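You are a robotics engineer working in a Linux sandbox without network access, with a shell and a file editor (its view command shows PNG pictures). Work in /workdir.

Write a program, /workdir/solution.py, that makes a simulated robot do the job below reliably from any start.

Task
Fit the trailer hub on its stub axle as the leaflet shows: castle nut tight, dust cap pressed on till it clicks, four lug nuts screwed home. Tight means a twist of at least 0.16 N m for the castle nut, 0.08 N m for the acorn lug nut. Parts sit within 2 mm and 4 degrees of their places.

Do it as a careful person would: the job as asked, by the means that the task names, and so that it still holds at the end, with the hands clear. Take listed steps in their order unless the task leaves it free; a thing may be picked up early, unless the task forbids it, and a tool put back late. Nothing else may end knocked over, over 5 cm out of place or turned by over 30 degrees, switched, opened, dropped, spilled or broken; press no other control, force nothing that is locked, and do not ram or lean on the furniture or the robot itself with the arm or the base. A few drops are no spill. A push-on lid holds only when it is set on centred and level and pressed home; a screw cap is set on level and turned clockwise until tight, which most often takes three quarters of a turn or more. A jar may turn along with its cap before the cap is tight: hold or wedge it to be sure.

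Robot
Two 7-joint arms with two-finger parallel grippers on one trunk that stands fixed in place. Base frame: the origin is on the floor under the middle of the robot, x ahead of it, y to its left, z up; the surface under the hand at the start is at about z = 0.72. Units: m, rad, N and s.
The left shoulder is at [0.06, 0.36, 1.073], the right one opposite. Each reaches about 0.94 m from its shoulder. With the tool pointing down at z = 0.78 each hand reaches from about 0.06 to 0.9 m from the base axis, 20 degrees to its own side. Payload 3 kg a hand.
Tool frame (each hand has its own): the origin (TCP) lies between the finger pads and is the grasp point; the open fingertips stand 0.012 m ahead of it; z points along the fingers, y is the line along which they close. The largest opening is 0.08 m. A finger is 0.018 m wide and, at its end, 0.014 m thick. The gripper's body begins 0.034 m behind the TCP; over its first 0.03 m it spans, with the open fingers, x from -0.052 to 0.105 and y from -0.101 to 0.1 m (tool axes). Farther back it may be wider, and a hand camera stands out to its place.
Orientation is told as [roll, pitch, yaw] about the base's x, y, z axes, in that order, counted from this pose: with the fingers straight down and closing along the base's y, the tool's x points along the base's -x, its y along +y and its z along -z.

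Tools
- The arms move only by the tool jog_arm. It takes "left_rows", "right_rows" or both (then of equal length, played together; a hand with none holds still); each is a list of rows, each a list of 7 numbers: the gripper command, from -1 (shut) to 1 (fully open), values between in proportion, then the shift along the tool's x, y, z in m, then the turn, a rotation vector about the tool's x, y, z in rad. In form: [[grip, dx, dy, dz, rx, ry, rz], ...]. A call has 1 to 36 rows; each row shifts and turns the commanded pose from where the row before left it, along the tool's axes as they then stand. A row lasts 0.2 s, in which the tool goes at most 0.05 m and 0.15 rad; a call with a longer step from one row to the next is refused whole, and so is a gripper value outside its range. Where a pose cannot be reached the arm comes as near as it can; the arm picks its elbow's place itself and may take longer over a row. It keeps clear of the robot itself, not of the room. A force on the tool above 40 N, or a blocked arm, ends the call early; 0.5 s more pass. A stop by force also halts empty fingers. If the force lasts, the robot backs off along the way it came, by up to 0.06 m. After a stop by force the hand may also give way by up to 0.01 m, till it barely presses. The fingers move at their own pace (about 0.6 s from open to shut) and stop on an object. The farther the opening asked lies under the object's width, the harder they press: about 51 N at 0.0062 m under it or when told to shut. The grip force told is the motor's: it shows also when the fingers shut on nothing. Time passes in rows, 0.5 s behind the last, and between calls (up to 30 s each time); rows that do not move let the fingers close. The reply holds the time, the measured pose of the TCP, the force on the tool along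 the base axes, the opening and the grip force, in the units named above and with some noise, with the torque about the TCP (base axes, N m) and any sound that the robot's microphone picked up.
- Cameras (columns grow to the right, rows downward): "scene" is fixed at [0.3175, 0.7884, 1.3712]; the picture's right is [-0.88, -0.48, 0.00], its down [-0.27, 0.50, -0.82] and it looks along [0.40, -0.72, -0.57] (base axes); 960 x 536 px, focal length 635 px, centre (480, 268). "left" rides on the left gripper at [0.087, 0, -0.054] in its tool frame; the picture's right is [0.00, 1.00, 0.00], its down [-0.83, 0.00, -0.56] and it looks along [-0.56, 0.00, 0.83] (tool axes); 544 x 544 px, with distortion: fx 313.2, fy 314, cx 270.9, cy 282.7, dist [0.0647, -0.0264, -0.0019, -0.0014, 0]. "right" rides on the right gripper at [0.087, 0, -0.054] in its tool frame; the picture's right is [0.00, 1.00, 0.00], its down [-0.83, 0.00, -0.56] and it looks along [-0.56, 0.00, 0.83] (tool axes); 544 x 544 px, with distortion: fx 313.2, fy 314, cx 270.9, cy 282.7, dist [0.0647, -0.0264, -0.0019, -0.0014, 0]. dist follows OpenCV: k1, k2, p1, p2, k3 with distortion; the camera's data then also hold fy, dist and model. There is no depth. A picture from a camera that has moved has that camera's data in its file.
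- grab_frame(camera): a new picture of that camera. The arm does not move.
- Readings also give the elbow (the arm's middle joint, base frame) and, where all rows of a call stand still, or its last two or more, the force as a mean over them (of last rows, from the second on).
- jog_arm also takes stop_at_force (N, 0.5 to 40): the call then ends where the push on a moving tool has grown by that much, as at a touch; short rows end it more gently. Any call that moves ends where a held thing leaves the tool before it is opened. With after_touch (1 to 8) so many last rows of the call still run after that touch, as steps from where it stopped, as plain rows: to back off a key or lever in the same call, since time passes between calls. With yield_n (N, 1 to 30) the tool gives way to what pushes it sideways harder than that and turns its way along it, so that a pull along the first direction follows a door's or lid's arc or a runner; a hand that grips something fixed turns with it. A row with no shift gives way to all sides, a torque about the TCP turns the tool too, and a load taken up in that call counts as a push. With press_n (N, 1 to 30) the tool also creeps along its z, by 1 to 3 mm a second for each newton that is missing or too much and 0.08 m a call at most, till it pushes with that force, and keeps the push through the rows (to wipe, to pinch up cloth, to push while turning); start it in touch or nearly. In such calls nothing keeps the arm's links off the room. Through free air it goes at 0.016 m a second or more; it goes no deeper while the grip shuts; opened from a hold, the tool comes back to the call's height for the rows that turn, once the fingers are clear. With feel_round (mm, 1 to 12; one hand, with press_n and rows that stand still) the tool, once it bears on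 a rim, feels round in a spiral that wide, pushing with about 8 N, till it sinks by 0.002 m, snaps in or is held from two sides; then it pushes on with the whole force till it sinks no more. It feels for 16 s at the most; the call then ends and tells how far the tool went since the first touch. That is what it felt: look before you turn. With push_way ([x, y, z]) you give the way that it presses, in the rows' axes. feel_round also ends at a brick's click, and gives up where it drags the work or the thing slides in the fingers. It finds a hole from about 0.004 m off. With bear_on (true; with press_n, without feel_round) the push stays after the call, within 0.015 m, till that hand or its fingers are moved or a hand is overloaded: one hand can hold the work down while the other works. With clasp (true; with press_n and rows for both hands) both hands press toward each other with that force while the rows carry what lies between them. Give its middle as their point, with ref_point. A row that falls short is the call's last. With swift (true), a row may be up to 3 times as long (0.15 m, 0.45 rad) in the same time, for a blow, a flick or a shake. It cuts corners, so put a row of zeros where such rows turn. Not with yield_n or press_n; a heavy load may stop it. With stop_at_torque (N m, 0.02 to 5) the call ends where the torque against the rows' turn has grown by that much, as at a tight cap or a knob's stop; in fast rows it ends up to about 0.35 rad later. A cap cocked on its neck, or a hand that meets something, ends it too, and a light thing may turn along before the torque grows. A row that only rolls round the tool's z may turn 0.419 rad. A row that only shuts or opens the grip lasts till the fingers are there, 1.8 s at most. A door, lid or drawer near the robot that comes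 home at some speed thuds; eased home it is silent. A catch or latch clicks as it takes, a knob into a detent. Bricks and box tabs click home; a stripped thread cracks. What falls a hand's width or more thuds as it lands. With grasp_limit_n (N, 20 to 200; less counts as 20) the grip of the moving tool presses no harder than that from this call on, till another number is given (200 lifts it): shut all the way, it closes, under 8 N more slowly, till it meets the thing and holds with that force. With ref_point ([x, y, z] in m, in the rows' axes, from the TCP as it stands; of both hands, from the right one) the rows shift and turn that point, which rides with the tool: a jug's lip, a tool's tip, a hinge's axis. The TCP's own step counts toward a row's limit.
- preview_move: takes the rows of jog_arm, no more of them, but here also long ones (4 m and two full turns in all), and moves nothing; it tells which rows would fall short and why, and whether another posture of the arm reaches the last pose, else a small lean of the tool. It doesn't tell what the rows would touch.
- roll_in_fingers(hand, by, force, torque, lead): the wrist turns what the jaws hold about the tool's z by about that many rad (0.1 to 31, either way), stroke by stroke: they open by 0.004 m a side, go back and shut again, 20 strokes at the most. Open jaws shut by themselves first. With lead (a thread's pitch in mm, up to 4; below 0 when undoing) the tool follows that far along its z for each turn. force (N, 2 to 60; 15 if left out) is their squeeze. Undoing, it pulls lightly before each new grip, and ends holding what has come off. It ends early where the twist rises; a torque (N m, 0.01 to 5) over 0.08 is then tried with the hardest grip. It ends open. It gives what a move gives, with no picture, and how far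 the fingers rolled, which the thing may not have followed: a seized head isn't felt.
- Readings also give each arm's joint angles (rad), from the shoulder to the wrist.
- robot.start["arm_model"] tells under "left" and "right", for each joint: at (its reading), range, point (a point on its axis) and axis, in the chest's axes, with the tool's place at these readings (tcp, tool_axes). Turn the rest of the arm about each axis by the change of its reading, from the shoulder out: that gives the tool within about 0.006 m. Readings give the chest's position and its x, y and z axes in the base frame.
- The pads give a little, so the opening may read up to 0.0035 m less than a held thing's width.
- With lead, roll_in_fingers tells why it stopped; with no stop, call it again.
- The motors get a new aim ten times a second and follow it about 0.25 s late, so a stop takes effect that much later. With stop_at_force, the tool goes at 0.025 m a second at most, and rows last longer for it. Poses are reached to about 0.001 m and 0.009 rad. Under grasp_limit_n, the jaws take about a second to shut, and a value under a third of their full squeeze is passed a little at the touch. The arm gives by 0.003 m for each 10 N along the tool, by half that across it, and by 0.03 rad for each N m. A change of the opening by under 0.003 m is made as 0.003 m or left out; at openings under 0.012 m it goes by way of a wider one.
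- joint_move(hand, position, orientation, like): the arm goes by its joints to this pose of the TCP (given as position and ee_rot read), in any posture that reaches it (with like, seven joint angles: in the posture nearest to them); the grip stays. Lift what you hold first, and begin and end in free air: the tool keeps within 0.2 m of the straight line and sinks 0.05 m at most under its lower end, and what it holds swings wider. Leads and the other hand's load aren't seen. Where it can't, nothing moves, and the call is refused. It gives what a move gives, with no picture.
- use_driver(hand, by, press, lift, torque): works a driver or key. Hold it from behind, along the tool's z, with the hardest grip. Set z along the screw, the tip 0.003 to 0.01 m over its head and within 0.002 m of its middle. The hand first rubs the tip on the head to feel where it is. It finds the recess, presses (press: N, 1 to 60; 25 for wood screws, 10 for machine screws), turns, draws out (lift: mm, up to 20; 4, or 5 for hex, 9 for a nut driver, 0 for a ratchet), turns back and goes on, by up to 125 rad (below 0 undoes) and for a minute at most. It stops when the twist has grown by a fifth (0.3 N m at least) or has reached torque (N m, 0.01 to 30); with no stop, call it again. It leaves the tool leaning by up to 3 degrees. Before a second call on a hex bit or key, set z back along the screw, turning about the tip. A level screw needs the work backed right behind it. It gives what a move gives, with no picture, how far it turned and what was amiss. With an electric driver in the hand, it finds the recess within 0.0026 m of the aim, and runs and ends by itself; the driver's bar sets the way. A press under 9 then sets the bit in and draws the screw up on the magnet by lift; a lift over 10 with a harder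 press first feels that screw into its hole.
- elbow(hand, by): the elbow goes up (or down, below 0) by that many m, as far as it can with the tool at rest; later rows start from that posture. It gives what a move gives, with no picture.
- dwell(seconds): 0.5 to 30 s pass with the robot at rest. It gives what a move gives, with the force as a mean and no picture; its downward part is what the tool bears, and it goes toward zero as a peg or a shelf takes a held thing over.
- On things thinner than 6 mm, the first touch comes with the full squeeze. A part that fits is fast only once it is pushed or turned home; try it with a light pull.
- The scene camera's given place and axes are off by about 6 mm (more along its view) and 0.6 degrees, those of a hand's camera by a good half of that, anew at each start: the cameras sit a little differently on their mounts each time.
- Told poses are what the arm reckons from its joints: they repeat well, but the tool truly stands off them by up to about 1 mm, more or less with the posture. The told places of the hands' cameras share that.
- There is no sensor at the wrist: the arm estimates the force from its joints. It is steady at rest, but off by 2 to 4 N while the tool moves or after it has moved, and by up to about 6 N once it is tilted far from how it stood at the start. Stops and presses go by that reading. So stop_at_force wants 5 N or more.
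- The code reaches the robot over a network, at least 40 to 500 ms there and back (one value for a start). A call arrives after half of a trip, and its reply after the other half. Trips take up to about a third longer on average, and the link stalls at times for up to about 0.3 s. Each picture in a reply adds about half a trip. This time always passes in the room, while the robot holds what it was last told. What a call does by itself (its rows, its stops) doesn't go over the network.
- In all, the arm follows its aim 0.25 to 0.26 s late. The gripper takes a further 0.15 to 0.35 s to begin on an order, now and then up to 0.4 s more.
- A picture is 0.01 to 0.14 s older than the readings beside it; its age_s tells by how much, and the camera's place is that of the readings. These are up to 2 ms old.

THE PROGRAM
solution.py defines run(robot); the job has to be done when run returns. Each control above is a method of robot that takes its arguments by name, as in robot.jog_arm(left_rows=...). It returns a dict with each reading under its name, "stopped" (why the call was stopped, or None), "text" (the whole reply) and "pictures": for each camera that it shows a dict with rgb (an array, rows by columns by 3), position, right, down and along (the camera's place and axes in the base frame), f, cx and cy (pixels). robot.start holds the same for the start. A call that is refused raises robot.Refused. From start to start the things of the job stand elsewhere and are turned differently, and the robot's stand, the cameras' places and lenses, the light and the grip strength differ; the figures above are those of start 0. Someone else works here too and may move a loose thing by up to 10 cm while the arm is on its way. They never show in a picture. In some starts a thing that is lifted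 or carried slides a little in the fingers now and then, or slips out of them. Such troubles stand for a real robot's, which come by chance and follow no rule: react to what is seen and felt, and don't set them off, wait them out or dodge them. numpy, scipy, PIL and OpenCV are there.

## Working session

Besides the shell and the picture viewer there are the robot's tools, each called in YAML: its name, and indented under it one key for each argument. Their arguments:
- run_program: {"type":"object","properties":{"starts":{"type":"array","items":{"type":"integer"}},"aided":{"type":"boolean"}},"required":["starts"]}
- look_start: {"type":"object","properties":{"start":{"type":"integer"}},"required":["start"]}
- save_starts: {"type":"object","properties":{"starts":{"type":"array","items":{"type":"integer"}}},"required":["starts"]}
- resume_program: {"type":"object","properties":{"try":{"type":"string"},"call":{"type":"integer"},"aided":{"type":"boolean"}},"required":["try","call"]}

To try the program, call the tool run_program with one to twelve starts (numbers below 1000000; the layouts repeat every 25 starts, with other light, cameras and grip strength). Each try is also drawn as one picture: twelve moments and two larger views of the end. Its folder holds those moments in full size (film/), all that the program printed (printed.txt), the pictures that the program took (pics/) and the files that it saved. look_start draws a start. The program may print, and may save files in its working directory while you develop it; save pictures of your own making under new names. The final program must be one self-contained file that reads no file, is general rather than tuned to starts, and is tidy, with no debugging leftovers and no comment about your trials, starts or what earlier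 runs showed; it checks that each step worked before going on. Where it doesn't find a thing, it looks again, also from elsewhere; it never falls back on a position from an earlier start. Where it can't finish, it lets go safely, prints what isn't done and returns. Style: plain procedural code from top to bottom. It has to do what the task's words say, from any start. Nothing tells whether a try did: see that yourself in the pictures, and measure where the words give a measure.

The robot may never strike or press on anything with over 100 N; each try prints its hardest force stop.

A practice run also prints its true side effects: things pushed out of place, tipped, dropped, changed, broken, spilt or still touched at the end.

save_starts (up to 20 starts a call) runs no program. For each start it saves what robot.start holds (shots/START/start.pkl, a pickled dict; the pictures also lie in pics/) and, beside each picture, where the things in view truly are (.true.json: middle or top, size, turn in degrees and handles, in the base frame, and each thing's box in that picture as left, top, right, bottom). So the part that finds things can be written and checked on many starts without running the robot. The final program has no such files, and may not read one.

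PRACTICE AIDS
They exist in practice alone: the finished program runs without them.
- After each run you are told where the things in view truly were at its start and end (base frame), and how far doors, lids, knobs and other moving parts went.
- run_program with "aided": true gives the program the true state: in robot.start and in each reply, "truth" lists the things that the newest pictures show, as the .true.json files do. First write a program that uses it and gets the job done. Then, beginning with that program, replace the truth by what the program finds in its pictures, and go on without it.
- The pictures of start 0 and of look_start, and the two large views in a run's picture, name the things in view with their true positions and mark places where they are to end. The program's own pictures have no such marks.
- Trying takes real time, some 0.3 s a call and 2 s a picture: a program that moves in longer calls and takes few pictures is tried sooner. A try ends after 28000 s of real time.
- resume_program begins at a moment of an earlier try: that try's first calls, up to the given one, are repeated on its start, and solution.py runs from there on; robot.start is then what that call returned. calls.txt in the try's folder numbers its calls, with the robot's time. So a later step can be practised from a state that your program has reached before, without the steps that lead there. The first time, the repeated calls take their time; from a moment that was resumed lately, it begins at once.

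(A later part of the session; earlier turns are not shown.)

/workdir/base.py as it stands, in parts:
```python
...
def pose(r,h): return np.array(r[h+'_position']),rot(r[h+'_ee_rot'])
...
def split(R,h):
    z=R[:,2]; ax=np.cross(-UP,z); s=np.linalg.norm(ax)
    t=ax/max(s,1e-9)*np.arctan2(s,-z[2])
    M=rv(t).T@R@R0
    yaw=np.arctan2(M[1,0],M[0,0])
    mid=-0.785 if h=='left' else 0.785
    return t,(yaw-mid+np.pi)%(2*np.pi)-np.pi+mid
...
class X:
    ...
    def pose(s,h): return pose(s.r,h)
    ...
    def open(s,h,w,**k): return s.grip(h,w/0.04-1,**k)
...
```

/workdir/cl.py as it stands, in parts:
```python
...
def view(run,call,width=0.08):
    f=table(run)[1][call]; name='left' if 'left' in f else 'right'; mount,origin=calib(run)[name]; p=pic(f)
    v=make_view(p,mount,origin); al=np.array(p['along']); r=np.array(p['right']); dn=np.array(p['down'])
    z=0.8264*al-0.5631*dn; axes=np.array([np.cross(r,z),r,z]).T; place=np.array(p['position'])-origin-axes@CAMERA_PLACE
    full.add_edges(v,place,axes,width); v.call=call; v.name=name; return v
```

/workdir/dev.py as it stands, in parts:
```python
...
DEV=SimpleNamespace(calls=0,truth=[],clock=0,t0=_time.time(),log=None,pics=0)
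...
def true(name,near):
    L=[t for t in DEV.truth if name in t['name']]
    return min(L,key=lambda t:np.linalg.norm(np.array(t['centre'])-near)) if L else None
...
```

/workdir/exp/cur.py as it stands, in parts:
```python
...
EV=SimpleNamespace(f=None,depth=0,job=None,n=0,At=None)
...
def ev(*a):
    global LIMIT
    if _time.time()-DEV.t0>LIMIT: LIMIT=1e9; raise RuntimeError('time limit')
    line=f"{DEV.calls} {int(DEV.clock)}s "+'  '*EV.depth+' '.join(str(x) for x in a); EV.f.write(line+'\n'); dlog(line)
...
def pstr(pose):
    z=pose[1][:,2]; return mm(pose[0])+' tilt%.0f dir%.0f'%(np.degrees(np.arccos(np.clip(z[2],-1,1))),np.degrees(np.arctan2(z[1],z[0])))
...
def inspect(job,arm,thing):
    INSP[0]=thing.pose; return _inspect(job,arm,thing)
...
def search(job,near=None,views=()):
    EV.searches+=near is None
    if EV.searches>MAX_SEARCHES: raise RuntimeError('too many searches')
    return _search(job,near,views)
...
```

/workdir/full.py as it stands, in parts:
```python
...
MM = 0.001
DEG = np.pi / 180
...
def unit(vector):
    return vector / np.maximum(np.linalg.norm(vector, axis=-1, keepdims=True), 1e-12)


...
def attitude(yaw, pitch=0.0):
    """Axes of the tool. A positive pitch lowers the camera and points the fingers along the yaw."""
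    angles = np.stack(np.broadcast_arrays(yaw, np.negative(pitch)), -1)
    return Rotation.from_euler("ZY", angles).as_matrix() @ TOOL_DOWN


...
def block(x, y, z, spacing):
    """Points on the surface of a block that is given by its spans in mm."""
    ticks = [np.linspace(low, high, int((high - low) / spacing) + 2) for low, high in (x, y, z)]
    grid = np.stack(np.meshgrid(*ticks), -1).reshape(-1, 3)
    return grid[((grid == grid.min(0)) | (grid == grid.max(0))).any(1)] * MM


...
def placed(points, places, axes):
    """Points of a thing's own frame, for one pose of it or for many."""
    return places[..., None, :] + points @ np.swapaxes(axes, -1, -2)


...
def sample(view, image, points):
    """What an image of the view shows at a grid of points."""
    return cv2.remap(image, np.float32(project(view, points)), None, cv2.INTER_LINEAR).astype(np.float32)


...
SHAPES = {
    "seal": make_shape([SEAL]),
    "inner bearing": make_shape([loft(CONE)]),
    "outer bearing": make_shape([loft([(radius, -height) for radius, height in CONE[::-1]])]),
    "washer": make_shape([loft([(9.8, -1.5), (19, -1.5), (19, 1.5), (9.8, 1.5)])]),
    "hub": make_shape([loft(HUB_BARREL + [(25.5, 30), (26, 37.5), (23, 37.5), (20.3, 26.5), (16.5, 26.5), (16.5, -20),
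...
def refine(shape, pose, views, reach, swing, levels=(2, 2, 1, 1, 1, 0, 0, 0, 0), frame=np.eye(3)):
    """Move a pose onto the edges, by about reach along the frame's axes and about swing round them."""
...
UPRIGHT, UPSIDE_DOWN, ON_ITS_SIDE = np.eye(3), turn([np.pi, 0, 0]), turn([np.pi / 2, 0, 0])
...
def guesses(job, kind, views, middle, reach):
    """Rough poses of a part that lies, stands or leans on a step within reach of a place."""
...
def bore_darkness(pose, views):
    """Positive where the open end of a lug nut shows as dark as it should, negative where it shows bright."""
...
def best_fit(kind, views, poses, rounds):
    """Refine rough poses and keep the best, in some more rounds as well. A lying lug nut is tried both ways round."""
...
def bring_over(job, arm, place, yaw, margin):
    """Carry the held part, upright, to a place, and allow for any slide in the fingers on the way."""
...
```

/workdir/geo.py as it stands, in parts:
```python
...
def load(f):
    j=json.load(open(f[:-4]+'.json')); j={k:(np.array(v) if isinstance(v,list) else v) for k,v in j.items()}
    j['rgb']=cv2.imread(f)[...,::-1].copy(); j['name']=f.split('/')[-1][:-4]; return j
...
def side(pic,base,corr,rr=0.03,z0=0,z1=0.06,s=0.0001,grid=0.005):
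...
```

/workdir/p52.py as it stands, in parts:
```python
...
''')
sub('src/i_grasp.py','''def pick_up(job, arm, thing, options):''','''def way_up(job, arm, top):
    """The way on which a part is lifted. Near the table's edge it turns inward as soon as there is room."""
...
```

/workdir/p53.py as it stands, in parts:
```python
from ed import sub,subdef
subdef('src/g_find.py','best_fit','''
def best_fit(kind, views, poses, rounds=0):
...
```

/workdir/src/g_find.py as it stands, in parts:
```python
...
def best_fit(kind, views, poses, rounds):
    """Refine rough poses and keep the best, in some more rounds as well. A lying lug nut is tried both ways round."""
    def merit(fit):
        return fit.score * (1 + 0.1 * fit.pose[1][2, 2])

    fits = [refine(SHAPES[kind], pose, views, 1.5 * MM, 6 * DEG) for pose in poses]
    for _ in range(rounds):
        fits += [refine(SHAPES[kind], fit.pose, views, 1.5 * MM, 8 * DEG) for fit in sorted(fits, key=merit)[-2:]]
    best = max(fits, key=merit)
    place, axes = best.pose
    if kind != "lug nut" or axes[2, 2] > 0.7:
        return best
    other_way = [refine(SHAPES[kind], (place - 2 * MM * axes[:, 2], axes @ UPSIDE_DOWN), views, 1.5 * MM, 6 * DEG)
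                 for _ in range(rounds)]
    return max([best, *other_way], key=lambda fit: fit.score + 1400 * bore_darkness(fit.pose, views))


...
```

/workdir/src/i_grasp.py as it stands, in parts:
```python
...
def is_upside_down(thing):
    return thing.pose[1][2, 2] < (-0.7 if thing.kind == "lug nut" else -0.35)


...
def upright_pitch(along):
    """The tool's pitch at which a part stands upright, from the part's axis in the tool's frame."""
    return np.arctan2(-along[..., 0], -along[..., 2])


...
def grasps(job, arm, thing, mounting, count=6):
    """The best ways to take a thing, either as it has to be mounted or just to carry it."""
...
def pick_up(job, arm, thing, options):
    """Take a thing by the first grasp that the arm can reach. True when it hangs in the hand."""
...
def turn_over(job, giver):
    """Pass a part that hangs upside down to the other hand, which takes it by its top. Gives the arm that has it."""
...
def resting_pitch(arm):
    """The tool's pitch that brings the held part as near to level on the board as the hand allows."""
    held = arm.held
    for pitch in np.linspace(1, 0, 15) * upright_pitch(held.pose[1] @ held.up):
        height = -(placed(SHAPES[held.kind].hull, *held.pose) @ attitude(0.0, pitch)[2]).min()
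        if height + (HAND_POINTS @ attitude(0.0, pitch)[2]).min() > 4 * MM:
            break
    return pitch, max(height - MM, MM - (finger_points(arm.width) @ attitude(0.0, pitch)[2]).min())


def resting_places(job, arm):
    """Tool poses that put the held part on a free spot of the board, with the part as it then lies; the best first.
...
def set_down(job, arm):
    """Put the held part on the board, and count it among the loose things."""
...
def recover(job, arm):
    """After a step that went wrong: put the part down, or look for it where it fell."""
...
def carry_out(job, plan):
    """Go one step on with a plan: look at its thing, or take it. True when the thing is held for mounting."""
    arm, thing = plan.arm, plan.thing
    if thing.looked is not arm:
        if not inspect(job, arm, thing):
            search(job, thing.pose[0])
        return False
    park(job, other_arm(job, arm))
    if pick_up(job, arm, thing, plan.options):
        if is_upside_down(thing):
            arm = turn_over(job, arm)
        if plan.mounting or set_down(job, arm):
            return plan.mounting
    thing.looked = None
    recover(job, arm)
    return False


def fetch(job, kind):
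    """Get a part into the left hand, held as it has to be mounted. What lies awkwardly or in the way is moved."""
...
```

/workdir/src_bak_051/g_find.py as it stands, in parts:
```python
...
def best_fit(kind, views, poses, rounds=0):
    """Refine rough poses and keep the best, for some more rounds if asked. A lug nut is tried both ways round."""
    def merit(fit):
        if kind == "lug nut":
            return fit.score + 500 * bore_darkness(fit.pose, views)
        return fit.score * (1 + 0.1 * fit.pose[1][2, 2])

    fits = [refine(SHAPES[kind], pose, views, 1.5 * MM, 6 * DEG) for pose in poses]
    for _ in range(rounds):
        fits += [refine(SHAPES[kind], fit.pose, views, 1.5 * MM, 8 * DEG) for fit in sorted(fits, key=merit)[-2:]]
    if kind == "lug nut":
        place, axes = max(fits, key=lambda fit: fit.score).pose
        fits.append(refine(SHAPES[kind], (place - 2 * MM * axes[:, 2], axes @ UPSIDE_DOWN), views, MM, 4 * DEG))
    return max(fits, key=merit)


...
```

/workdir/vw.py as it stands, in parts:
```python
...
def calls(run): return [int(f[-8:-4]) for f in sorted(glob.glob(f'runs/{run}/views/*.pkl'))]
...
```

View /workdir/v/a.png

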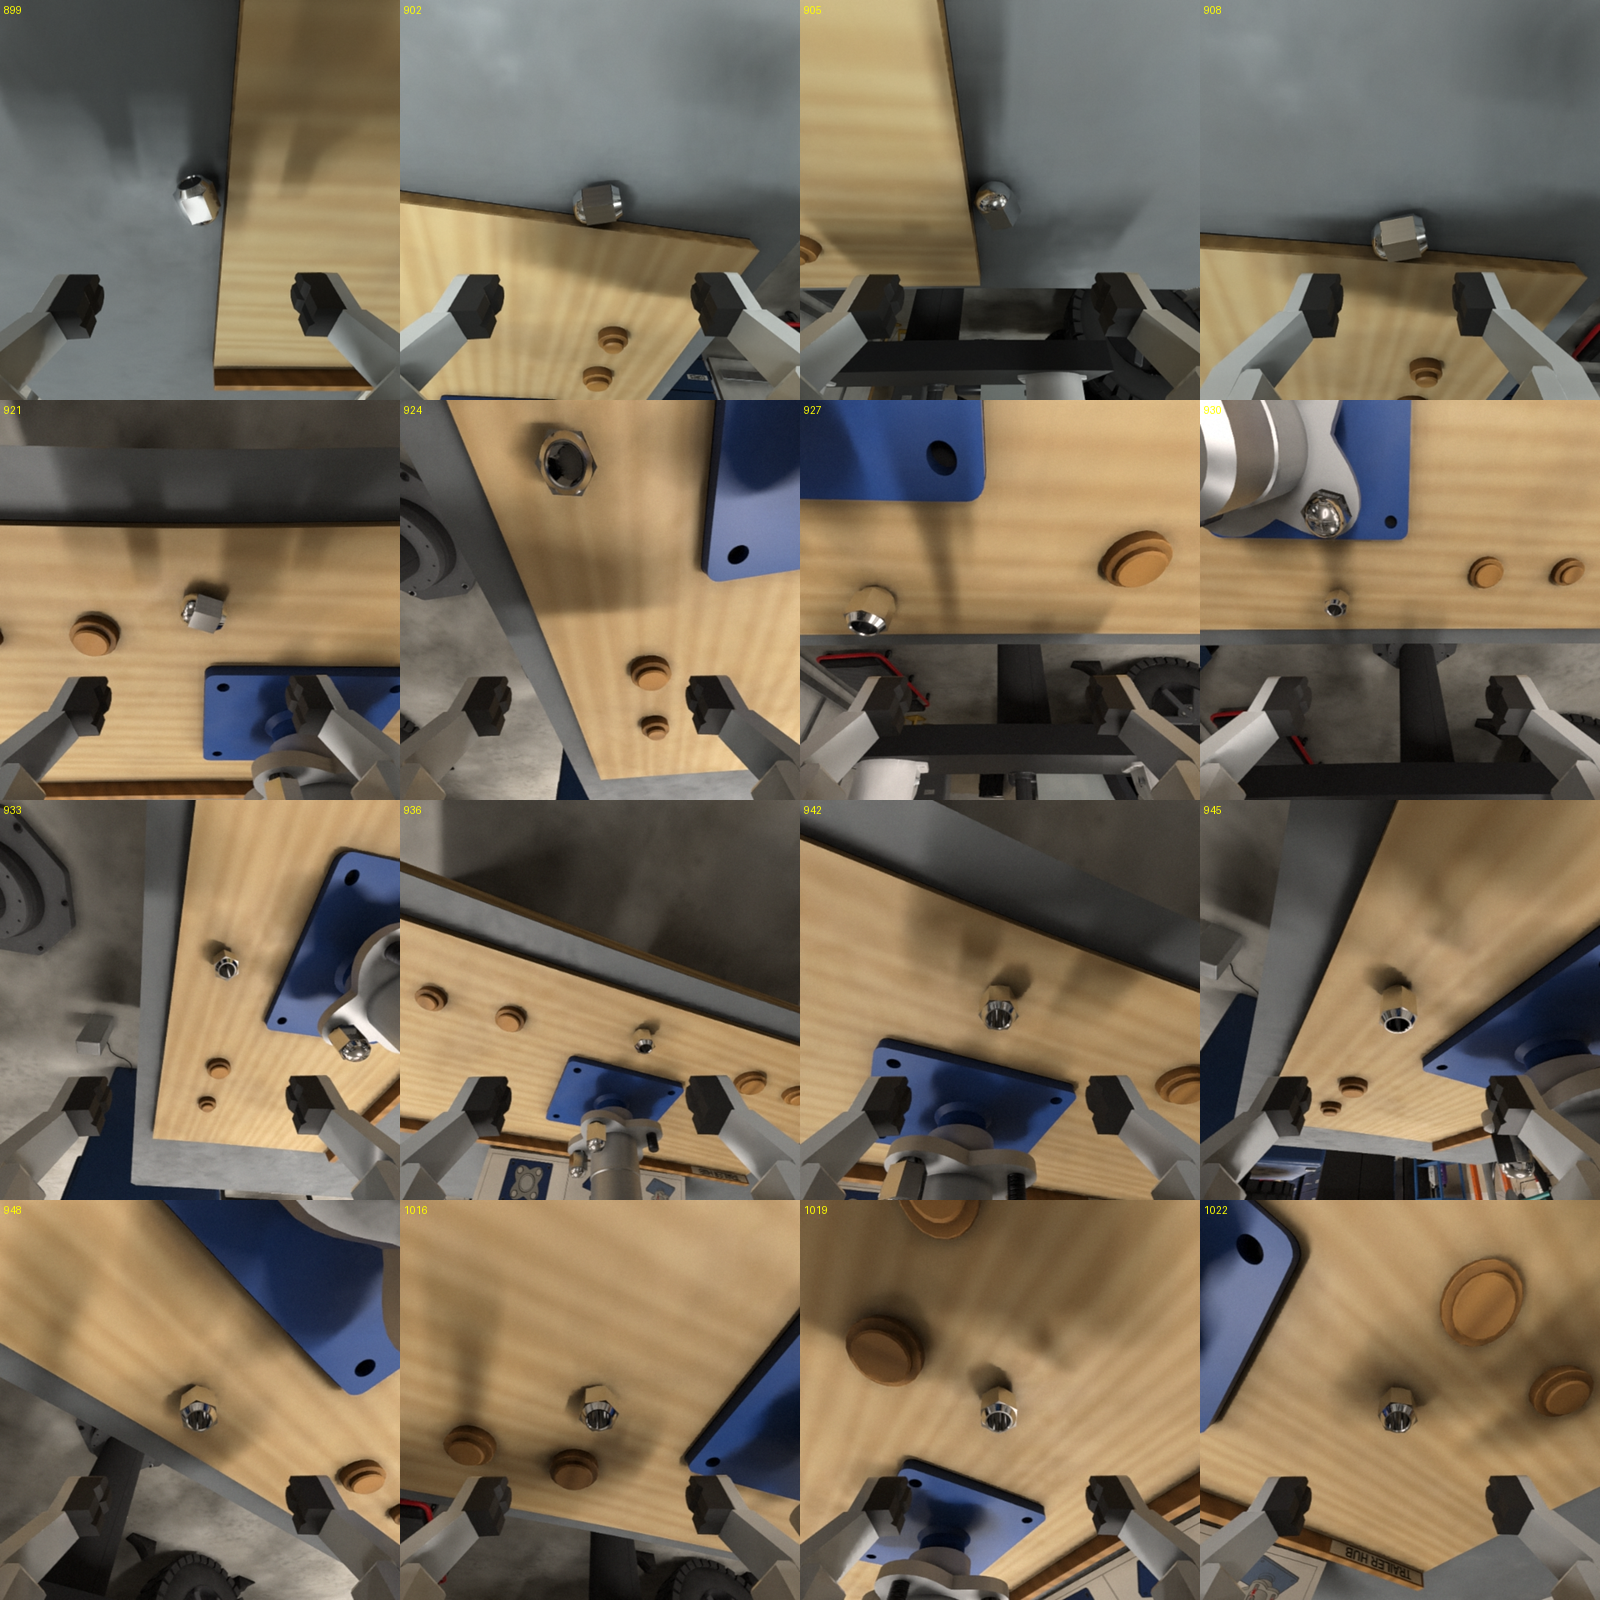

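```bash
cd /workdir && export OMP_NUM_THREADS=1 OPENBLAS_NUM_THREADS=1; cat dev.py | head -150; cat exp/main2.py exp/flip.py; cat mk.sh; grep -h "close lug nut" runs/0[2345]*/ev.txt -H | grep -v "tilt[6-9][0-9]\|tilt1[0-2][0-9]" | cut -c1-170 | head -40
```

```text
# appended to experiments only
import time as _time, pickle as _pickle, os as _os
np.set_printoptions(precision=4,suppress=True,linewidth=220)
DEV=SimpleNamespace(calls=0,truth=[],clock=0,t0=_time.time(),log=None,pics=0)
class Spy:
    def __init__(s,robot):
        s.r=robot; s.start=robot.start; s.Refused=robot.Refused; DEV.log=open('log.txt','w',buffering=1); s.note(robot.start)
    def note(s,q):
        t=q.get('truth')
        if t: DEV.truth=t['things'] if isinstance(t,dict) else t
    def __getattr__(s,n):
        def f(**k):
            q=getattr(s.r,n)(**k); DEV.calls+=1; s.note(q)
            h='right' if 'right_rows' in k or k.get('hand')=='right' else 'left'
            if 'clock' in q and h+'_position' in q:
                DEV.clock=q['clock']; DEV.last=q
                ex=[l for l in q['text'].split('\n') if not l.startswith(('stops so far','left_','right_','clock','chest','left joints allow','right joints allow','stopped'))]
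                DEV.log.write(f"{DEV.calls} {q['clock']} {n} {h[0]} n={len(k.get(h+'_rows',[]))} { {a:b for a,b in k.items() if 'rows' not in a and a!='hand'} or ''} p{q[h+'_position']} r{q[h+'_ee_rot']} F{q[h+'_force']} T{q[h+'_ft_torque']} w{q[h+'_width']} g{q[h+'_grip_force']} q{q[h+'_joint angles']} {q['stopped'] or ''} {ex or ''}\n")
            else: DEV.log.write(f"{DEV.calls} {n} {k.get('camera','')} {q['text'][:300] if n=='preview_move' else ''}\n")
            return q
        return f
def dlog(*a): DEV.log.write('# '+' '.join(str(x) for x in a)+'\n')
def dprint(*a): print(DEV.calls,int(DEV.clock),*a); dlog(*a)
def true(name,near):
    L=[t for t in DEV.truth if name in t['name']]
    return min(L,key=lambda t:np.linalg.norm(np.array(t['centre'])-near)) if L else None
def tstr(name,near):
    t=true(name,near); return f"{name} {t['centre']} y{t['yaw']} t{t['tilt']}" if t else name+' -'
# ---- dev harness round the real program
import functools as _ft, traceback as _tb, copy as _copy
EV=SimpleNamespace(f=None,depth=0,job=None,n=0,At=None)
LIMIT=2000
def ev(*a):
    global LIMIT
    if _time.time()-DEV.t0>LIMIT: LIMIT=1e9; raise RuntimeError('time limit')
    line=f"{DEV.calls} {int(DEV.clock)}s "+'  '*EV.depth+' '.join(str(x) for x in a); EV.f.write(line+'\n'); dlog(line)
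def mm(p): return '('+','.join('%.1f'%(x*1000) for x in p)+')'
def pstr(pose):
    z=pose[1][:,2]; return mm(pose[0])+' tilt%.0f dir%.0f'%(np.degrees(np.arccos(np.clip(z[2],-1,1))),np.degrees(np.arctan2(z[1],z[0])))
def tr(kind,place,arm=None):
    if not DEV.truth or EV.At is None: return ''
    t=true({'inner bearing':'bearing','outer bearing':'bearing','hub':'alloy'}.get(kind,kind.split()[0]),place+EV.At)
    if t and arm: return f" TRUE in hand {mm((np.array(t['centre'])-EV.At-arm.place)@arm.axes)} t{t['tilt']:.0f}"
    return f" TRUE d{mm(np.array(t['centre'])-EV.At-place)} y{t['yaw']:.0f} t{t['tilt']:.0f}" if t else ' TRUE -'
def desc(x):
    if isinstance(x,SimpleNamespace):
        if hasattr(x,'todo'): return ''
        if hasattr(x,'robot'): return x.name[0].upper()
        if hasattr(x,'options'): return f"plan[{x.thing.kind} {mm(x.thing.pose[0])} {x.arm.name[0].upper()} m={getattr(x,'mounting',None)} c={x.cost:.2f}]"
        if hasattr(x,'share'): return f"fit[{pstr(x.pose)} sh{x.share:.2f} sc{x.score:.0f}]"
        if hasattr(x,'solids'): return f"{x.kind}{pstr(x.pose)}"+tr(x.kind,x.pose[0])
        if hasattr(x,'opening'): return f"grasp[{mm(x.pose[0])} pitch{np.degrees(np.arcsin(x.pose[1][2,0])):.0f} o{x.opening*1000:.0f} c{x.cost:.2f}]"
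        return '.'
    if isinstance(x,np.ndarray): return mm(x) if x.shape==(3,) else '#'
    if isinstance(x,(list,tuple)): return '['+(desc(x[0]) if len(x)!=2 and len(x) else ' '.join(desc(y) for y in x))+(f' x{len(x)}' if len(x)>2 else '')+']'
    if isinstance(x,(float,np.floating)): return '%.4f'%x
    return str(x)[:20]
def wrap(name,enter=True):
    f=globals()[name]
    @_ft.wraps(f)
    def g(*a,**k):
        args=' '.join(desc(x) for x in a)
        if enter: ev('>',name,args)
        EV.depth+=1; t=_time.process_time()
        try: r=f(*a,**k)
        finally: EV.depth-=1
        t=_time.process_time()-t
        ev('<',name,'' if enter else args,'=',desc(r),f'cpu{t:.0f}' if t>3 else ''); return r
    globals()[name]=g
for _n in 'search inspect pick_up set_down recover fetch carry_out clear_behind_axle put_on_axle tighten_castle_nut press_cap_home bring_home look_on_spindle turn_over fit_on_axle set_nut_on_stud screw_home turn_hub push_down centre_seal'.split(): wrap(_n)
for _n in 'is_seated calibrate bring_over lower_onto lowest_height look_at_stud reach_stud run_down_nut tighten_nut'.split(): wrap(_n,False)
_refine=refine; LAST=[]
def refine(*a,**k):
    r=_refine(*a,**k); LAST.append(r); return r
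_see_held=see_held
def see_held(arm):
    LAST.clear(); before=arm.held.pose; r=_see_held(arm); b=max(LAST,key=lambda f:f.score); p=in_hand(arm,b.pose)
    ev('see_held',arm.held.kind,r,'was',mm(before[0]),'up%.0f'%np.degrees(upright_pitch(before[1][:,2])),'fit',mm(p[0]),'up%.0f'%np.degrees(upright_pitch(p[1][:,2])),'sh',' '.join('%.2f'%f.share for f in LAST),'sc%.0f'%b.score,'w%.1f'%(arm.width*1000),tr(arm.held.kind,arm.place+arm.axes@arm.held.pose[0],arm) if arm.held else ''); return r
INSP=[None]; _inspect=inspect
def inspect(job,arm,thing):
    INSP[0]=thing.pose; return _inspect(job,arm,thing)
_best_fit=best_fit
def best_fit(kind,views,poses,rounds=0):
    r=_best_fit(kind,views,poses,rounds)
    if rounds>1: ev('close',kind,desc(r),len(views),'views',tr(kind,r.pose[0]))
    return r
_fit_upright=fit_upright
def fit_upright(kind,views,place,heights):
    r=_fit_upright(kind,views,place,heights); ev('upright',kind,desc(r),'yaw%.0f'%np.degrees(np.arctan2(r.pose[1][1,0],r.pose[1][0,0])),len(views),'views',tr(kind,r.pose[0])); return r
_recognise=recognise
def recognise(job,views,tiles):
    n=len(job.loose); _recognise(job,views,tiles)
    for t in job.loose[n:]: ev('found',desc(t))
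    ev('lacking',[k for k in PARTS if lacking(job,k)],len(views),'views')
_follow=follow
def follow(arm,poses,openings=None,**o):
    r=_follow(arm,poses,openings,**o)
    h=[l for l in arm.text.split('\n') if 'heard' in l]
    if not r or h: ev('stop',arm.name[0],mm(arm.place),'goal',mm(poses[-1][0]),'F',arm.force,'w%.1f'%(arm.width*1000),str(arm.stopped)[:60],h or '')
    return r
_true_up=true_up
def true_up(arm,share):
    EV.errs.append(mm(arm.place-arm.aim[0])); _true_up(arm,share)
EV.errs=[]; _lower_onto=lower_onto
def lower_onto(arm,*a):
    EV.errs=[]; r=_lower_onto(arm,*a); ev('steer',*EV.errs[-4:],'end',mm(arm.place+arm.axes@arm.held.pose[0])); return r
_can_follow=can_follow
def can_follow(arm,poses):
    r=_can_follow(arm,poses)
    if not r: ev('cannot',arm.name[0],mm(poses[-1][0]))
    return r
_free_way=free_way
def free_way(job,arm,goal,*a,**k):
    w=_free_way(job,arm,goal,*a,**k)
    if arm.held and w: ev('way',' '.join('%.0f'%(p[0][2]*1000) for p in w))
    if not w: ev('noway',arm.name[0],mm(goal[0]))
    return w
_snap=snap
def snap(arm):
    v=_snap(arm); EV.n+=1; ev('snap',EV.n,arm.name[0],mm(arm.place)) if VERBOSE else None
    if EV.At is None and DEV.truth:
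        t=true('stub',np.zeros(3))
        if t: EV.At=np.array([*t['centre'][:2],BOARD_HEIGHT])
    _pickle.dump(dict(jpg=cv2.imencode('.jpg',v.rgb,[1,95])[1],pic={k:x for k,x in v.picture.items() if k not in('rgb','filled')},mount=arm.mount,origin=arm.origin,tool=(arm.place,arm.axes,arm.width),truth=DEV.truth,call=DEV.calls,held=arm.held,At=EV.At),open('views/%04d.pkl'%DEV.calls,'wb'))
    return v
VERBOSE=False
_search=search; EV.searches=0; MAX_SEARCHES=3
def search(job,near=None,views=()):
    EV.searches+=near is None
    if EV.searches>MAX_SEARCHES: raise RuntimeError('too many searches')
    return _search(job,near,views)
def checkpoint(job,tag):
    job.left.robot.dwell(seconds=0.5); r=job.left.robot; job.left.robot=job.right.robot=None
    _pickle.dump((job,EV.At),open('ck_%d.pkl'%DEV.calls,'wb')); job.left.robot=job.right.robot=r; ev('CHECKPOINT',tag)
_fit_on_axle=fit_on_axle
def fit_on_axle(job,kind):
    checkpoint(job,kind); r=_fit_on_axle(job,kind); print(kind.split()[0],int(DEV.clock),'ok' if r else 'FAILED',end='; '); return r
_fit_lug_nuts=fit_lug_nuts
def fit_lug_nuts(job):
    checkpoint(job,'lugs'); return _fit_lug_nuts(job)
_run=run; RESUME=None
def run(robot):
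    robot=Spy(robot); EV.f=open('ev.txt','w',buffering=1); _os.makedirs('views',exist_ok=True)
    try:
        if RESUME:
            job,EV.At=_pickle.load(open(RESUME,'rb')); job.left.robot=job.right.robot=robot
            print('done' if do_steps(job) else 'NOT DONE',job.todo)
        else: _run(robot)
    except Exception: print(_tb.format_exc()[-300:]); ev(_tb.format_exc())
    print('calls',DEV.calls,'clock',DEV.clock,'real',int(_time.time()-DEV.t0))
MAX_SEARCHES=7; LIMIT=9000
_way_up=way_up
def way_up(job,arm,top):
    r=_way_up(job,arm,top); ev('up',' '.join('%.0f/%.0f'%(p[0][0]*1e3,p[0][2]*1e3) for p in r)); return r
_vbv=view_by_view
def view_by_view(*a):
    r=_vbv(*a); ev('own %.2f %.0f'%(r.share,r.score)); return r
# ---- dev harness round the real program
import functools as _ft, traceback as _tb, copy as _copy
EV=SimpleNamespace(f=None,depth=0,job=None,n=0,At=None)
LIMIT=2000
def ev(*a):
    global LIMIT
    if _time.time()-DEV.t0>LIMIT: LIMIT=1e9; raise RuntimeError('time limit')
    line=f"{DEV.calls} {int(DEV.clock)}s "+'  '*EV.depth+' '.join(str(x) for x in a); EV.f.write(line+'\n'); dlog(line)
def mm(p): return '('+','.join('%.1f'%(x*1000) for x in p)+')'
def pstr(pose):
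    z=pose[1][:,2]; return mm(pose[0])+' tilt%.0f dir%.0f'%(np.degrees(np.arccos(np.clip(z[2],-1,1))),np.degrees(np.arctan2(z[1],z[0])))
def tr(kind,place,arm=None):
    if not DEV.truth or EV.At is None: return ''
    t=true({'inner bearing':'bearing','outer bearing':'bearing','hub':'alloy'}.get(kind,kind.split()[0]),place+EV.At)
    if t and arm: return f" TRUE in hand {mm((np.array(t['centre'])-EV.At-arm.place)@arm.axes)} t{t['tilt']:.0f}"
    return f" TRUE d{mm(np.array(t['centre'])-EV.At-place)} y{t['yaw']:.0f} t{t['tilt']:.0f}" if t else ' TRUE -'
def desc(x):
    if isinstance(x,SimpleNamespace):
        if hasattr(x,'todo'): return ''
        if hasattr(x,'robot'): return x.name[0].upper()
        if hasattr(x,'options'): return f"plan[{x.thing.kind} {mm(x.thing.pose[0])} {x.arm.name[0].upper()} m={getattr(x,'mounting',None)} c={x.cost:.2f}]"
        if hasattr(x,'share'): return f"fit[{pstr(x.pose)} sh{x.share:.2f} sc{x.score:.0f}]"
        if hasattr(x,'solids'): return f"{x.kind}{pstr(x.pose)}"+tr(x.kind,x.pose[0])
        if hasattr(x,'opening'): return f"grasp[{mm(x.pose[0])} pitch{np.degrees(np.arcsin(x.pose[1][2,0])):.0f} o{x.opening*1000:.0f} c{x.cost:.2f}]"
        return '.'
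    if isinstance(x,np.ndarray): return mm(x) if x.shape==(3,) else '#'
    if isinstance(x,(list,tuple)): return '['+(desc(x[0]) if len(x)!=2 and len(x) else ' '.join(desc(y) for y in x))+(f' x{len(x)}' if len(x)>2 else '')+']'
    if isinstance(x,(float,np.floating)): return '%.4f'%x
    return str(x)[:20]
def wrap(name,enter=True):
    f=globals()[name]
    @_ft.wraps(f)
    def g(*a,**k):
        args=' '.join(desc(x) for x in a)
        if enter: ev('>',name,args)
        EV.depth+=1; t=_time.process_time()
        try: r=f(*a,**k)
        finally: EV.depth-=1
        t=_time.process_time()-t
        ev('<',name,'' if enter else args,'=',desc(r),f'cpu{t:.0f}' if t>3 else ''); return r
    globals()[name]=g
for _n in 'search inspect pick_up set_down recover fetch carry_out clear_behind_axle put_on_axle tighten_castle_nut press_cap_home bring_home look_on_spindle turn_over fit_on_axle set_nut_on_stud screw_home turn_hub push_down'.split(): wrap(_n)
for _n in 'is_seated calibrate bring_over lower_onto lowest_height look_at_stud reach_stud run_down_nut tighten_nut'.split(): wrap(_n,False)
_refine=refine; LAST=[]
def refine(*a,**k):
    r=_refine(*a,**k); LAST.append(r); return r
_see_held=see_held
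def see_held(arm):
    LAST.clear(); before=arm.held.pose; r=_see_held(arm); b=max(LAST,key=lambda f:f.score); p=in_hand(arm,b.pose)
    ev('see_held',arm.held.kind,r,'was',mm(before[0]),'up%.0f'%np.degrees(upright_pitch(before[1][:,2])),'fit',mm(p[0]),'up%.0f'%np.degrees(upright_pitch(p[1][:,2])),'sh',' '.join('%.2f'%f.share for f in LAST),'sc%.0f'%b.score,'w%.1f'%(arm.width*1000),tr(arm.held.kind,arm.place+arm.axes@arm.held.pose[0],arm) if arm.held else ''); return r
INSP=[None]; _inspect=inspect
def inspect(job,arm,thing):
    INSP[0]=thing.pose; return _inspect(job,arm,thing)
_best_fit=best_fit
def best_fit(kind,views,poses,rounds=0):
    r=_best_fit(kind,views,poses,rounds)
    if rounds>1: ev('close',kind,desc(r),len(views),'views',tr(kind,r.pose[0]))
    return r
_fit_upright=fit_upright
def fit_upright(kind,views,place,heights):
    r=_fit_upright(kind,views,place,heights); ev('upright',kind,desc(r),'yaw%.0f'%np.degrees(np.arctan2(r.pose[1][1,0],r.pose[1][0,0])),len(views),'views',tr(kind,r.pose[0])); return r
_recognise=recognise
def recognise(job,views,tiles):
    n=len(job.loose); _recognise(job,views,tiles)
    for t in job.loose[n:]: ev('found',desc(t))
    ev('lacking',[k for k in PARTS if lacking(job,k)],len(views),'views')
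_follow=follow
def follow(arm,poses,openings=None,**o):
    r=_follow(arm,poses,openings,**o)
    h=[l for l in arm.text.split('\n') if 'heard' in l]
    if not r or h: ev('stop',arm.name[0],mm(arm.place),'goal',mm(poses[-1][0]),'F',arm.force,'w%.1f'%(arm.width*1000),str(arm.stopped)[:60],h or '')
    return r
_true_up=true_up
def true_up(arm,share):
    EV.errs.append(mm(arm.place-arm.aim[0])); _true_up(arm,share)
EV.errs=[]; _lower_onto=lower_onto
def lower_onto(arm,*a):
    EV.errs=[]; r=_lower_onto(arm,*a); ev('steer',*EV.errs[-4:],'end',mm(arm.place+arm.axes@arm.held.pose[0])); return r
_can_follow=can_follow
def can_follow(arm,poses):
    r=_can_follow(arm,poses)
    if not r: ev('cannot',arm.name[0],mm(poses[-1][0]))
    return r
_free_way=free_way
def free_way(job,arm,goal,*a,**k):
    w=_free_way(job,arm,goal,*a,**k)
    if arm.held and w: ev('way',' '.join('%.0f'%(p[0][2]*1000) for p in w))
    if not w: ev('noway',arm.name[0],mm(goal[0]))
    return w
_snap=snap
def snap(arm):
    v=_snap(arm); EV.n+=1; ev('snap',EV.n,arm.name[0],mm(arm.place)) if VERBOSE else None
    if EV.At is None and DEV.truth:
        t=true('stub',np.zeros(3))
        if t: EV.At=np.array([*t['centre'][:2],BOARD_HEIGHT])
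    _pickle.dump(dict(jpg=cv2.imencode('.jpg',v.rgb,[1,95])[1],pic={k:x for k,x in v.picture.items() if k not in('rgb','filled')},mount=arm.mount,origin=arm.origin,tool=(arm.place,arm.axes,arm.width),truth=DEV.truth,call=DEV.calls,held=arm.held,At=EV.At),open('views/%04d.pkl'%DEV.calls,'wb'))
    return v
VERBOSE=False
_search=search; EV.searches=0; MAX_SEARCHES=3
def search(job,near=None,views=()):
    EV.searches+=near is None
    if EV.searches>MAX_SEARCHES: raise RuntimeError('too many searches')
    return _search(job,near,views)
def checkpoint(job,tag):
    job.left.robot.dwell(seconds=0.5); r=job.left.robot; job.left.robot=job.right.robot=None
    _pickle.dump((job,EV.At),open('ck_%d.pkl'%DEV.calls,'wb')); job.left.robot=job.right.robot=r; ev('CHECKPOINT',tag)
_fit_on_axle=fit_on_axle
def fit_on_axle(job,kind):
    checkpoint(job,kind); r=_fit_on_axle(job,kind); print(kind.split()[0],int(DEV.clock),'ok' if r else 'FAILED',end='; '); return r
_fit_lug_nuts=fit_lug_nuts
def fit_lug_nuts(job):
    checkpoint(job,'lugs'); return _fit_lug_nuts(job)
_run=run; RESUME=None
def run(robot):
    robot=Spy(robot); EV.f=open('ev.txt','w',buffering=1); _os.makedirs('views',exist_ok=True)
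    try:
        if RESUME:
            job,EV.At=_pickle.load(open(RESUME,'rb')); job.left.robot=job.right.robot=robot
            print('done' if do_steps(job) else 'NOT DONE',job.todo)
        else: _run(robot)
    except Exception: print(_tb.format_exc()[-300:]); ev(_tb.format_exc())
    print('calls',DEV.calls,'clock',DEV.clock,'real',int(_time.time()-DEV.t0))
MAX_SEARCHES=7; LIMIT=3000
def do_steps(job):
    checkpoint(job,'flip')
    for kind in ('dust cap','castle nut','outer bearing','inner bearing'):
        for _ in range(3):
            plan=best_plan(job,[t for t in job.loose if t.kind==kind],False); arm=plan.arm
            if plan.thing.looked is arm: break
            inspect(job,arm,plan.thing)
        park(job,other_arm(job,arm))
        if not pick_up(job,arm,plan.thing,plan.options): print(kind,'no pick'); recover(job,arm); continue
        arm.held.pose=(arm.held.pose[0],arm.held.pose[1]@UPSIDE_DOWN); keep=globals()['see_held']; globals()['see_held']=lambda a:snap(a) and True
        new=turn_over(job,arm); globals()['see_held']=keep
        new.held.pose=(new.held.pose[0],new.held.pose[1]@UPSIDE_DOWN)
        if new is not arm: new.held.up=-UP
        see_held(new); ok=set_down(job,new); print(kind,'flip',arm.name,'->',new.name,ok,end='; ')
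        if not ok: recover(job,new)
        ev('CHECKPOINT real',kind); r=fetch(job,kind); print('fetch',r,end=' ')
        if r: see_held(job.left); print(tr(kind,job.left.place,job.left),end=''); set_down(job,job.left)
        print()
    return False
#!/bin/bash
# mk.sh EXPERIMENT : solution.py = src + dev + experiment
cd /workdir; cat src/*.py > full.py; cat full.py dev.py $1 > solution.py; python -c "import ast;ast.parse(open('solution.py').read())"; wc -l full.py
runs/024_start102/ev.txt:150 235s   close lug nut fit[(-55.6,-74.1,15.3) tilt44 dir-1 sh0.07 sc-47] 3 views  TRUE d(-54.4,110.1,-5.3) y-85 t90
runs/024_start102/ev.txt:205 341s   close lug nut fit[(150.8,354.4,17.5) tilt54 dir-173 sh0.16 sc90] 3 views  TRUE d(-260.8,-318.4,-7.5) y-85 t90
runs/024_start106/ev.txt:1232 2376s       close lug nut fit[(53.7,-81.3,14.8) tilt50 dir109 sh0.06 sc-56] 3 views  TRUE d(-17.7,44.3,63.2) y-135 t0
runs/047_start300/ev.txt:429 784s   close lug nut fit[(14.1,-168.2,14.5) tilt5 dir-105 sh0.04 sc-85] 3 views  TRUE d(-162.1,115.2,-4.5) y128 t90
runs/047_start300/ev.txt:490 898s   close lug nut fit[(8.8,1.2,26.1) tilt29 dir-170 sh0.12 sc27] 3 views  TRUE d(-156.8,-54.2,-16.1) y128 t90
runs/047_start300/ev.txt:569 1038s   close lug nut fit[(-108.3,247.4,7.6) tilt13 dir-42 sh0.13 sc48] 3 views  TRUE d(-39.7,-300.4,2.4) y128 t90
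runs/047_start300/ev.txt:947 1675s       close lug nut fit[(-116.1,12.4,13.1) tilt1 dir60 sh0.35 sc378] 3 views  TRUE d(0.1,-0.4,0.9) y49 t0
runs/047_start300/ev.txt:970 1725s       close lug nut fit[(4.0,151.1,13.5) tilt1 dir-38 sh0.32 sc312] 3 views  TRUE d(1.0,-1.1,0.5) y0 t0
runs/047_start300/ev.txt:1512 2781s       close lug nut fit[(165.2,179.1,30.8) tilt48 dir3 sh0.08 sc-21] 3 views  TRUE d(-217.2,-295.1,-751.8) y-65 t90
runs/047_start303/ev.txt:718 1393s       close lug nut fit[(-199.5,-33.0,1.6) tilt1 dir93 sh0.35 sc386] 3 views  TRUE d(1.5,-0.0,0.4) y89 t0
```

```bash
cd /workdir && export OMP_NUM_THREADS=1 OPENBLAS_NUM_THREADS=1; cat > t70.py <<'E'
import cl,vw,sys
from full import *
np.set_printoptions(precision=2,suppress=True,linewidth=200)
job=SimpleNamespace(setbacks=0)
def target(views):
    A=np.zeros((3,3)); b=np.zeros(3)
    for v in views:
        d=unit(np.array(v.picture['along'])); M=np.eye(3)-np.outer(d,d); A+=M; b+=M@v.place
    return np.linalg.solve(A,b)
def test(tag,views,place):
    g=guesses(job,'lug nut',views,place,12*MM)
    best=best_fit('lug nut',views,[p for _,p in g[:6]],2); p,a=best.pose
    o=[refine(SHAPES['lug nut'],(p,a@UPSIDE_DOWN),views,1.5*MM,6*DEG) for _ in range(2)]; o=max(o,key=lambda f:f.score)
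    def light(f):
        m=placed(block((-3.5,3.5),(-3.5,3.5),(-14,-14),2),*f.pose); return np.array([sample(v,v.light,m[None]).mean() for v in views]).round()
    print(tag,(p/MM).round(),'z%.2f'%a[2,2],'sc %.0f other %.0f'%(best.score,o.score),'dark %.2f %.2f'%(bore_darkness(best.pose,views),bore_darkness(o.pose,views)),light(o))
if __name__=='__main__':
    for cs in [(942,945,948),(1016,1019,1022),(1090,1093,1096),(1164,1167,1170),(1238,1241,1244),(1314,1317,1320),(1334,1337,1340),(1408,1411,1414),(1484,1487,1490)]:
        views=[cl.view('053_start422',c) for c in cs]; test(cs[0],views,target(views))
    for run,c,p in (('047_start300',947,(-116,12,14)),('047_start300',970,(4,151,14)),('047_start303',718,(-199,-33,2))):
        cs=[x for x in vw.calls(run) if x<=c][-3:]; test(run,[vw.load(run,x) for x in cs],np.array(p)*MM)
E
python t70.py
```

```text
942 [-134.  -14.   13.] z1.00 sc 236 other 320 dark 0.00 0.32 [38. 11. 29.]
1016 [-34. 169.  14.] z1.00 sc 230 other 339 dark 0.00 0.32 [27. 30. 30.]
1090 [-33. 209.  14.] z1.00 sc 138 other 250 dark 0.00 0.31 [26. 34. 29.]
1164 [ 25. 189.  14.] z1.00 sc 93 other 193 dark 0.00 0.49 [26. 10. 10.]
1238 [  5. 209.  14.] z1.00 sc 89 other 213 dark 0.00 0.32 [28. 31. 29.]
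1314 [ 26. 250.  13.] z0.99 sc 117 other 215 dark 0.00 0.46 [30.  9. 11.]
1334 [ 26. 249.  14.] z1.00 sc 199 other 315 dark 0.00 0.48 [13. 10. 25.]
1408 [ 46. 148.  14.] z0.99 sc 100 other 177 dark 0.00 0.48 [12. 28. 14.]
1484 [-34. 270.  14.] z1.00 sc 251 other 440 dark 0.00 0.25 [25. 46. 26.]
047_start300 [-116.   12.   13.] z1.00 sc 369 other 338 dark 0.00 -0.79 [88. 77. 90.]
047_start300 [  4. 151.  14.] z1.00 sc 303 other 280 dark 0.00 -0.36 [70. 64. 59.]
047_start303 [-199.  -33.    2.] z1.00 sc 391 other 372 dark 0.00 -0.82 [111.  99.  85.]
```

```bash
cd /workdir && cat ed.py | head -20; python - <<'E'
def sub(f,a,b):
    s=open(f).read(); assert s.count(a)==1,(f,a,s.count(a)); open(f,'w').write(s.replace(a,b))
sub('src/g_find.py','A lying lug nut is tried both ways round.','A lug nut is tried both ways round.')
sub('src/g_find.py','''    if kind != "lug nut" or axes[2, 2] > 0.7:
        return best''','''    if kind != "lug nut":
        return best''')
sub('src/i_grasp.py','''    return thing.pose[1][2, 2] < (-0.7 if thing.kind == "lug nut" else -0.35)''','''    return thing.pose[1][2, 2] < -0.35''')
sub('src/i_grasp.py','''    """The tool's pitch that brings the held part as near to level on the board as the hand allows."""
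    held = arm.held
    for pitch in np.linspace(1, 0, 15) * upright_pitch(held.pose[1] @ held.up):
''','''    """The tool's pitch that brings the held part as near to level on the board as the hand allows.

    A lug nut that stood on either end is tipped onto its side.
    """
    held = arm.held
    level = upright_pitch(held.pose[1] @ held.up)
    if held.kind == "lug nut" and abs(held.up[2]) > 0.7:
        level += 90 * DEG if level < -14 * DEG else -90 * DEG
    for pitch in np.linspace(1, 0, 15) * level:
''')
sub('src/i_grasp.py','''        if is_upside_down(thing):
            arm = turn_over(job, arm)''','''        if is_upside_down(thing) and thing.kind != "lug nut":
            arm = turn_over(job, arm)''')
E
cat > exp/stand.py <<'E'

_resting_pitch=resting_pitch
def standing_pitch(arm):
    held=arm.held; pitch=upright_pitch(held.pose[1][:,2])
    return pitch,-(placed(SHAPES[held.kind].hull,*held.pose)@attitude(0.0,pitch)[2]).min()-MM
def tilt_true(place):
    t=true('acorn',place+EV.At); return '%.0f'%t['tilt'] if t else '-'
def do_steps(job):
    global resting_pitch
    arm=job.left
    for n in range(4):
        flip=n!=1
        if not fetch(job,'lug nut'): print('no fetch'); break
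        if flip:
            set_down(job,arm); thing=job.loose[-1]; thing=inspect(job,arm,thing)
            if thing is None: continue
            thing.pose=(thing.pose[0],thing.pose[1]@UPSIDE_DOWN); o=grasps(job,arm,thing,True)
            if not (o and pick_up(job,arm,thing,o)): print('no flipped pick'); thing.looked=None; recover(job,arm); continue
        resting_pitch=standing_pitch; ok=set_down(job,arm); resting_pitch=_resting_pitch
        if not ok: print('no stand'); recover(job,arm); continue
        place=job.loose.pop().pose[0]; others=[t for t in job.loose if t.kind=='lug nut']; ev('STOOD',flip); c=DEV.calls
        search(job,place); new=[t for t in job.loose if t.kind=='lug nut' and not any(t is o for o in others)]
        print('flip' if flip else 'upright','true',tilt_true(place),'found',[pstr(t.pose).split()[1] for t in new],end=' ')
        for t in others: t.kind='washer'
        todo=job.todo; job.todo=[k for k in todo if k!='lug nut']+['lug nut']+['washer']*3
        r=fetch(job,'lug nut'); job.todo=todo
        for t in others: t.kind='lug nut'
        if r:
            s=bring_over(job,arm,np.array([-0.04,0.04,0.16]),-45*DEG,8*MM); print('fetched',s,'true tilt in hand',tilt_true(arm.place),'calls',DEV.calls-c)
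            if not set_down(job,arm): recover(job,arm)
        else: print('NOT FETCHED')
        job.setbacks=0
    return False
E
cat exp/main2.py exp/stand.py > exp/cur.py; ./mk.sh exp/cur.py
```

```text
def sub(p,*pairs):
    p='/workdir/'+p; s=open(p).read()
    for a,b in zip(pairs[::2],pairs[1::2]):
        assert s.count(a)==1,(p,a,s.count(a)); s=s.replace(a,b)
    open(p,'w').write(s)
def subdef(p,name,new):
    import re
    p='/workdir/'+p; s=open(p).read(); m=re.search(r'^def '+name+r'\(.*?(?=^\n\n\S|\Z)',s,re.S|re.M); assert m,name
    open(p,'w').write(s[:m.start()]+new.strip('\n')+'\n'+s[m.end():]) if new else open(p,'w').write(s[:m.start()]+s[m.end():].lstrip('\n'))
1880 full.py
```

run_program:
  starts: [422,417,402]
  aided: true

```text
start 422: the program ran to its end; ended at 425 s after 259 calls; force stops 0; side effects: none; picture: runs/054_start422/film.png
truly, at the start (base frame, m): grease seal middle [0.71, 0.335, 0.743], turned -90.0 degrees; taper bearing middle [0.71, 0.415, 0.747], turned -90.0 degrees; taper bearing middle [0.71, 0.005, 0.747], turned -90.0 degrees; alloy trailer hub middle [0.688, 0.51, 0.77], turned -8.0 degrees; spindle washer middle [0.71, -0.075, 0.741], turned -90.0 degrees; castle nut middle [0.863, -0.113, 0.739], turned 40.0 degrees; dust cap middle [0.648, -0.126, 0.75], turned 91.0 degrees; acorn lug nut middle [0.762, -0.071, 0.742], turned -23.0 degrees; acorn lug nut middle [0.749, -0.212, 0.731], turned 110.0 degrees; acorn lug nut middle [0.667, -0.06, 0.742], turned 103.0 degrees; acorn lug nut middle [0.817, -0.058, 0.742], turned -76.0 degrees
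truly, at the end (base frame, m): taper bearing middle [0.71, 0.005, 0.747], turned -90.0 degrees; alloy trailer hub middle [0.688, 0.51, 0.77], turned -8.0 degrees; spindle washer middle [0.71, -0.075, 0.741], turned -90.0 degrees; castle nut middle [0.863, -0.113, 0.739], turned 40.0 degrees; dust cap middle [0.648, -0.126, 0.75], turned 91.0 degrees; acorn lug nut middle [0.701, 0.121, 0.742], turned 151.0 degrees; acorn lug nut middle [0.749, -0.212, 0.731], turned 110.0 degrees; acorn lug nut middle [0.667, -0.06, 0.742], turned 103.0 degrees; acorn lug nut middle [0.817, -0.058, 0.742], turned -76.0 degrees
no stand
no stand
no flipped pick
no stand
Not done: seal, inner bearing, hub, outer bearing, washer, castle nut, dust cap, lug nut, lug nut, lug nut, lug nut
calls 259 clock 424.6 real 417

start 417: the program ran to its end; ended at 383 s after 251 calls; force stops 0; side effects: none; picture: runs/054_start417/film.png
truly, at the start (base frame, m): grease seal middle [0.66, 0.335, 0.743], turned -90.0 degrees; taper bearing middle [0.66, 0.415, 0.747], turned -90.0 degrees; taper bearing middle [0.66, 0.005, 0.747], turned -90.0 degrees; alloy trailer hub middle [0.835, 0.41, 0.77], turned 73.0 degrees; spindle washer middle [0.66, -0.075, 0.741], turned -90.0 degrees; castle nut middle [0.82, -0.095, 0.739], turned 91.0 degrees; dust cap middle [0.605, 0.162, 0.75], turned -24.0 degrees; acorn lug nut middle [0.641, 0.082, 0.742], turned 176.0 degrees; acorn lug nut middle [0.744, -0.211, 0.731], turned -41.0 degrees; acorn lug nut middle [0.872, -0.118, 0.742], turned -151.0 degrees; acorn lug nut middle [0.88, 0.204, 0.742], turned -26.0 degrees; stub axle middle [0.765, 0.17, 0.795], turned -90.0 degrees; trailer hub board middle [0.755,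 0.17, 0.734], turned -90.0 degrees
truly, at the end (base frame, m): grease seal middle [0.66, 0.335, 0.743], turned -90.0 degrees; taper bearing middle [0.66, 0.415, 0.747], turned -90.0 degrees; taper bearing middle [0.66, 0.005, 0.747], turned -90.0 degrees; alloy trailer hub middle [0.835, 0.41, 0.77], turned 73.0 degrees; spindle washer middle [0.66, -0.075, 0.741], turned -90.0 degrees; castle nut middle [0.82, -0.095, 0.739], turned 91.0 degrees; dust cap middle [0.605, 0.162, 0.75], turned -24.0 degrees; acorn lug nut middle [0.689, -0.14, 0.742], turned -90.0 degrees; acorn lug nut middle [0.744, -0.211, 0.731], turned -41.0 degrees; acorn lug nut middle [0.872, -0.118, 0.742], turned -151.0 degrees; acorn lug nut middle [0.88, 0.204, 0.742], turned -26.0 degrees
no flipped pick
no stand
no flipped pick
no flipped pick
Not done: seal, inner bearing, hub, outer bearing, washer, castle nut, dust cap, lug nut, lug nut, lug nut, lug nut
calls 251 clock 382.6 real 363

start 402: the program ran to its end; ended at 569 s after 313 calls; force stops 0; side effects: none; picture: runs/054_start402/film.png
truly, at the start (base frame, m): grease seal middle [0.66, 0.235, 0.743], turned -90.0 degrees; taper bearing middle [0.66, 0.315, 0.747], turned -90.0 degrees; taper bearing middle [0.66, -0.095, 0.747], turned -90.0 degrees; alloy trailer hub middle [0.853, 0.265, 0.77], turned -12.0 degrees; spindle washer middle [0.66, -0.175, 0.741], turned -90.0 degrees; castle nut middle [0.579, -0.071, 0.737], turned -167.0 degrees; dust cap middle [0.738, -0.241, 0.75], turned 178.0 degrees; acorn lug nut middle [0.574, 0.174, 0.733], turned -130.0 degrees; acorn lug nut middle [0.655, 0.106, 0.742], turned -85.0 degrees; acorn lug nut middle [0.615, -0.229, 0.742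], turned -71.0 degrees; acorn lug nut middle [0.758, -0.31, 0.731], turned -116.0 degrees
truly, at the end (base frame, m): grease seal middle [0.66, 0.235, 0.743], turned -90.0 degrees; taper bearing middle [0.66, -0.095, 0.747], turned -90.0 degrees; spindle washer middle [0.66, -0.175, 0.741], turned -90.0 degrees; dust cap middle [0.738, -0.241, 0.75], turned 178.0 degrees; acorn lug nut middle [0.574, 0.174, 0.733], turned -130.0 degrees; acorn lug nut middle [0.63, 0.019, 0.742], turned 171.0 degrees; acorn lug nut middle [0.63, -0.241, 0.742], turned -90.0 degrees; acorn lug nut middle [0.758, -0.31, 0.731], turned -116.0 degrees
no stand
no stand
no flipped pick
no flipped pick
Not done: seal, inner bearing, hub, outer bearing, washer, castle nut, dust cap, lug nut, lug nut, lug nut, lug nut
calls 313 clock 568.3 real 547
```

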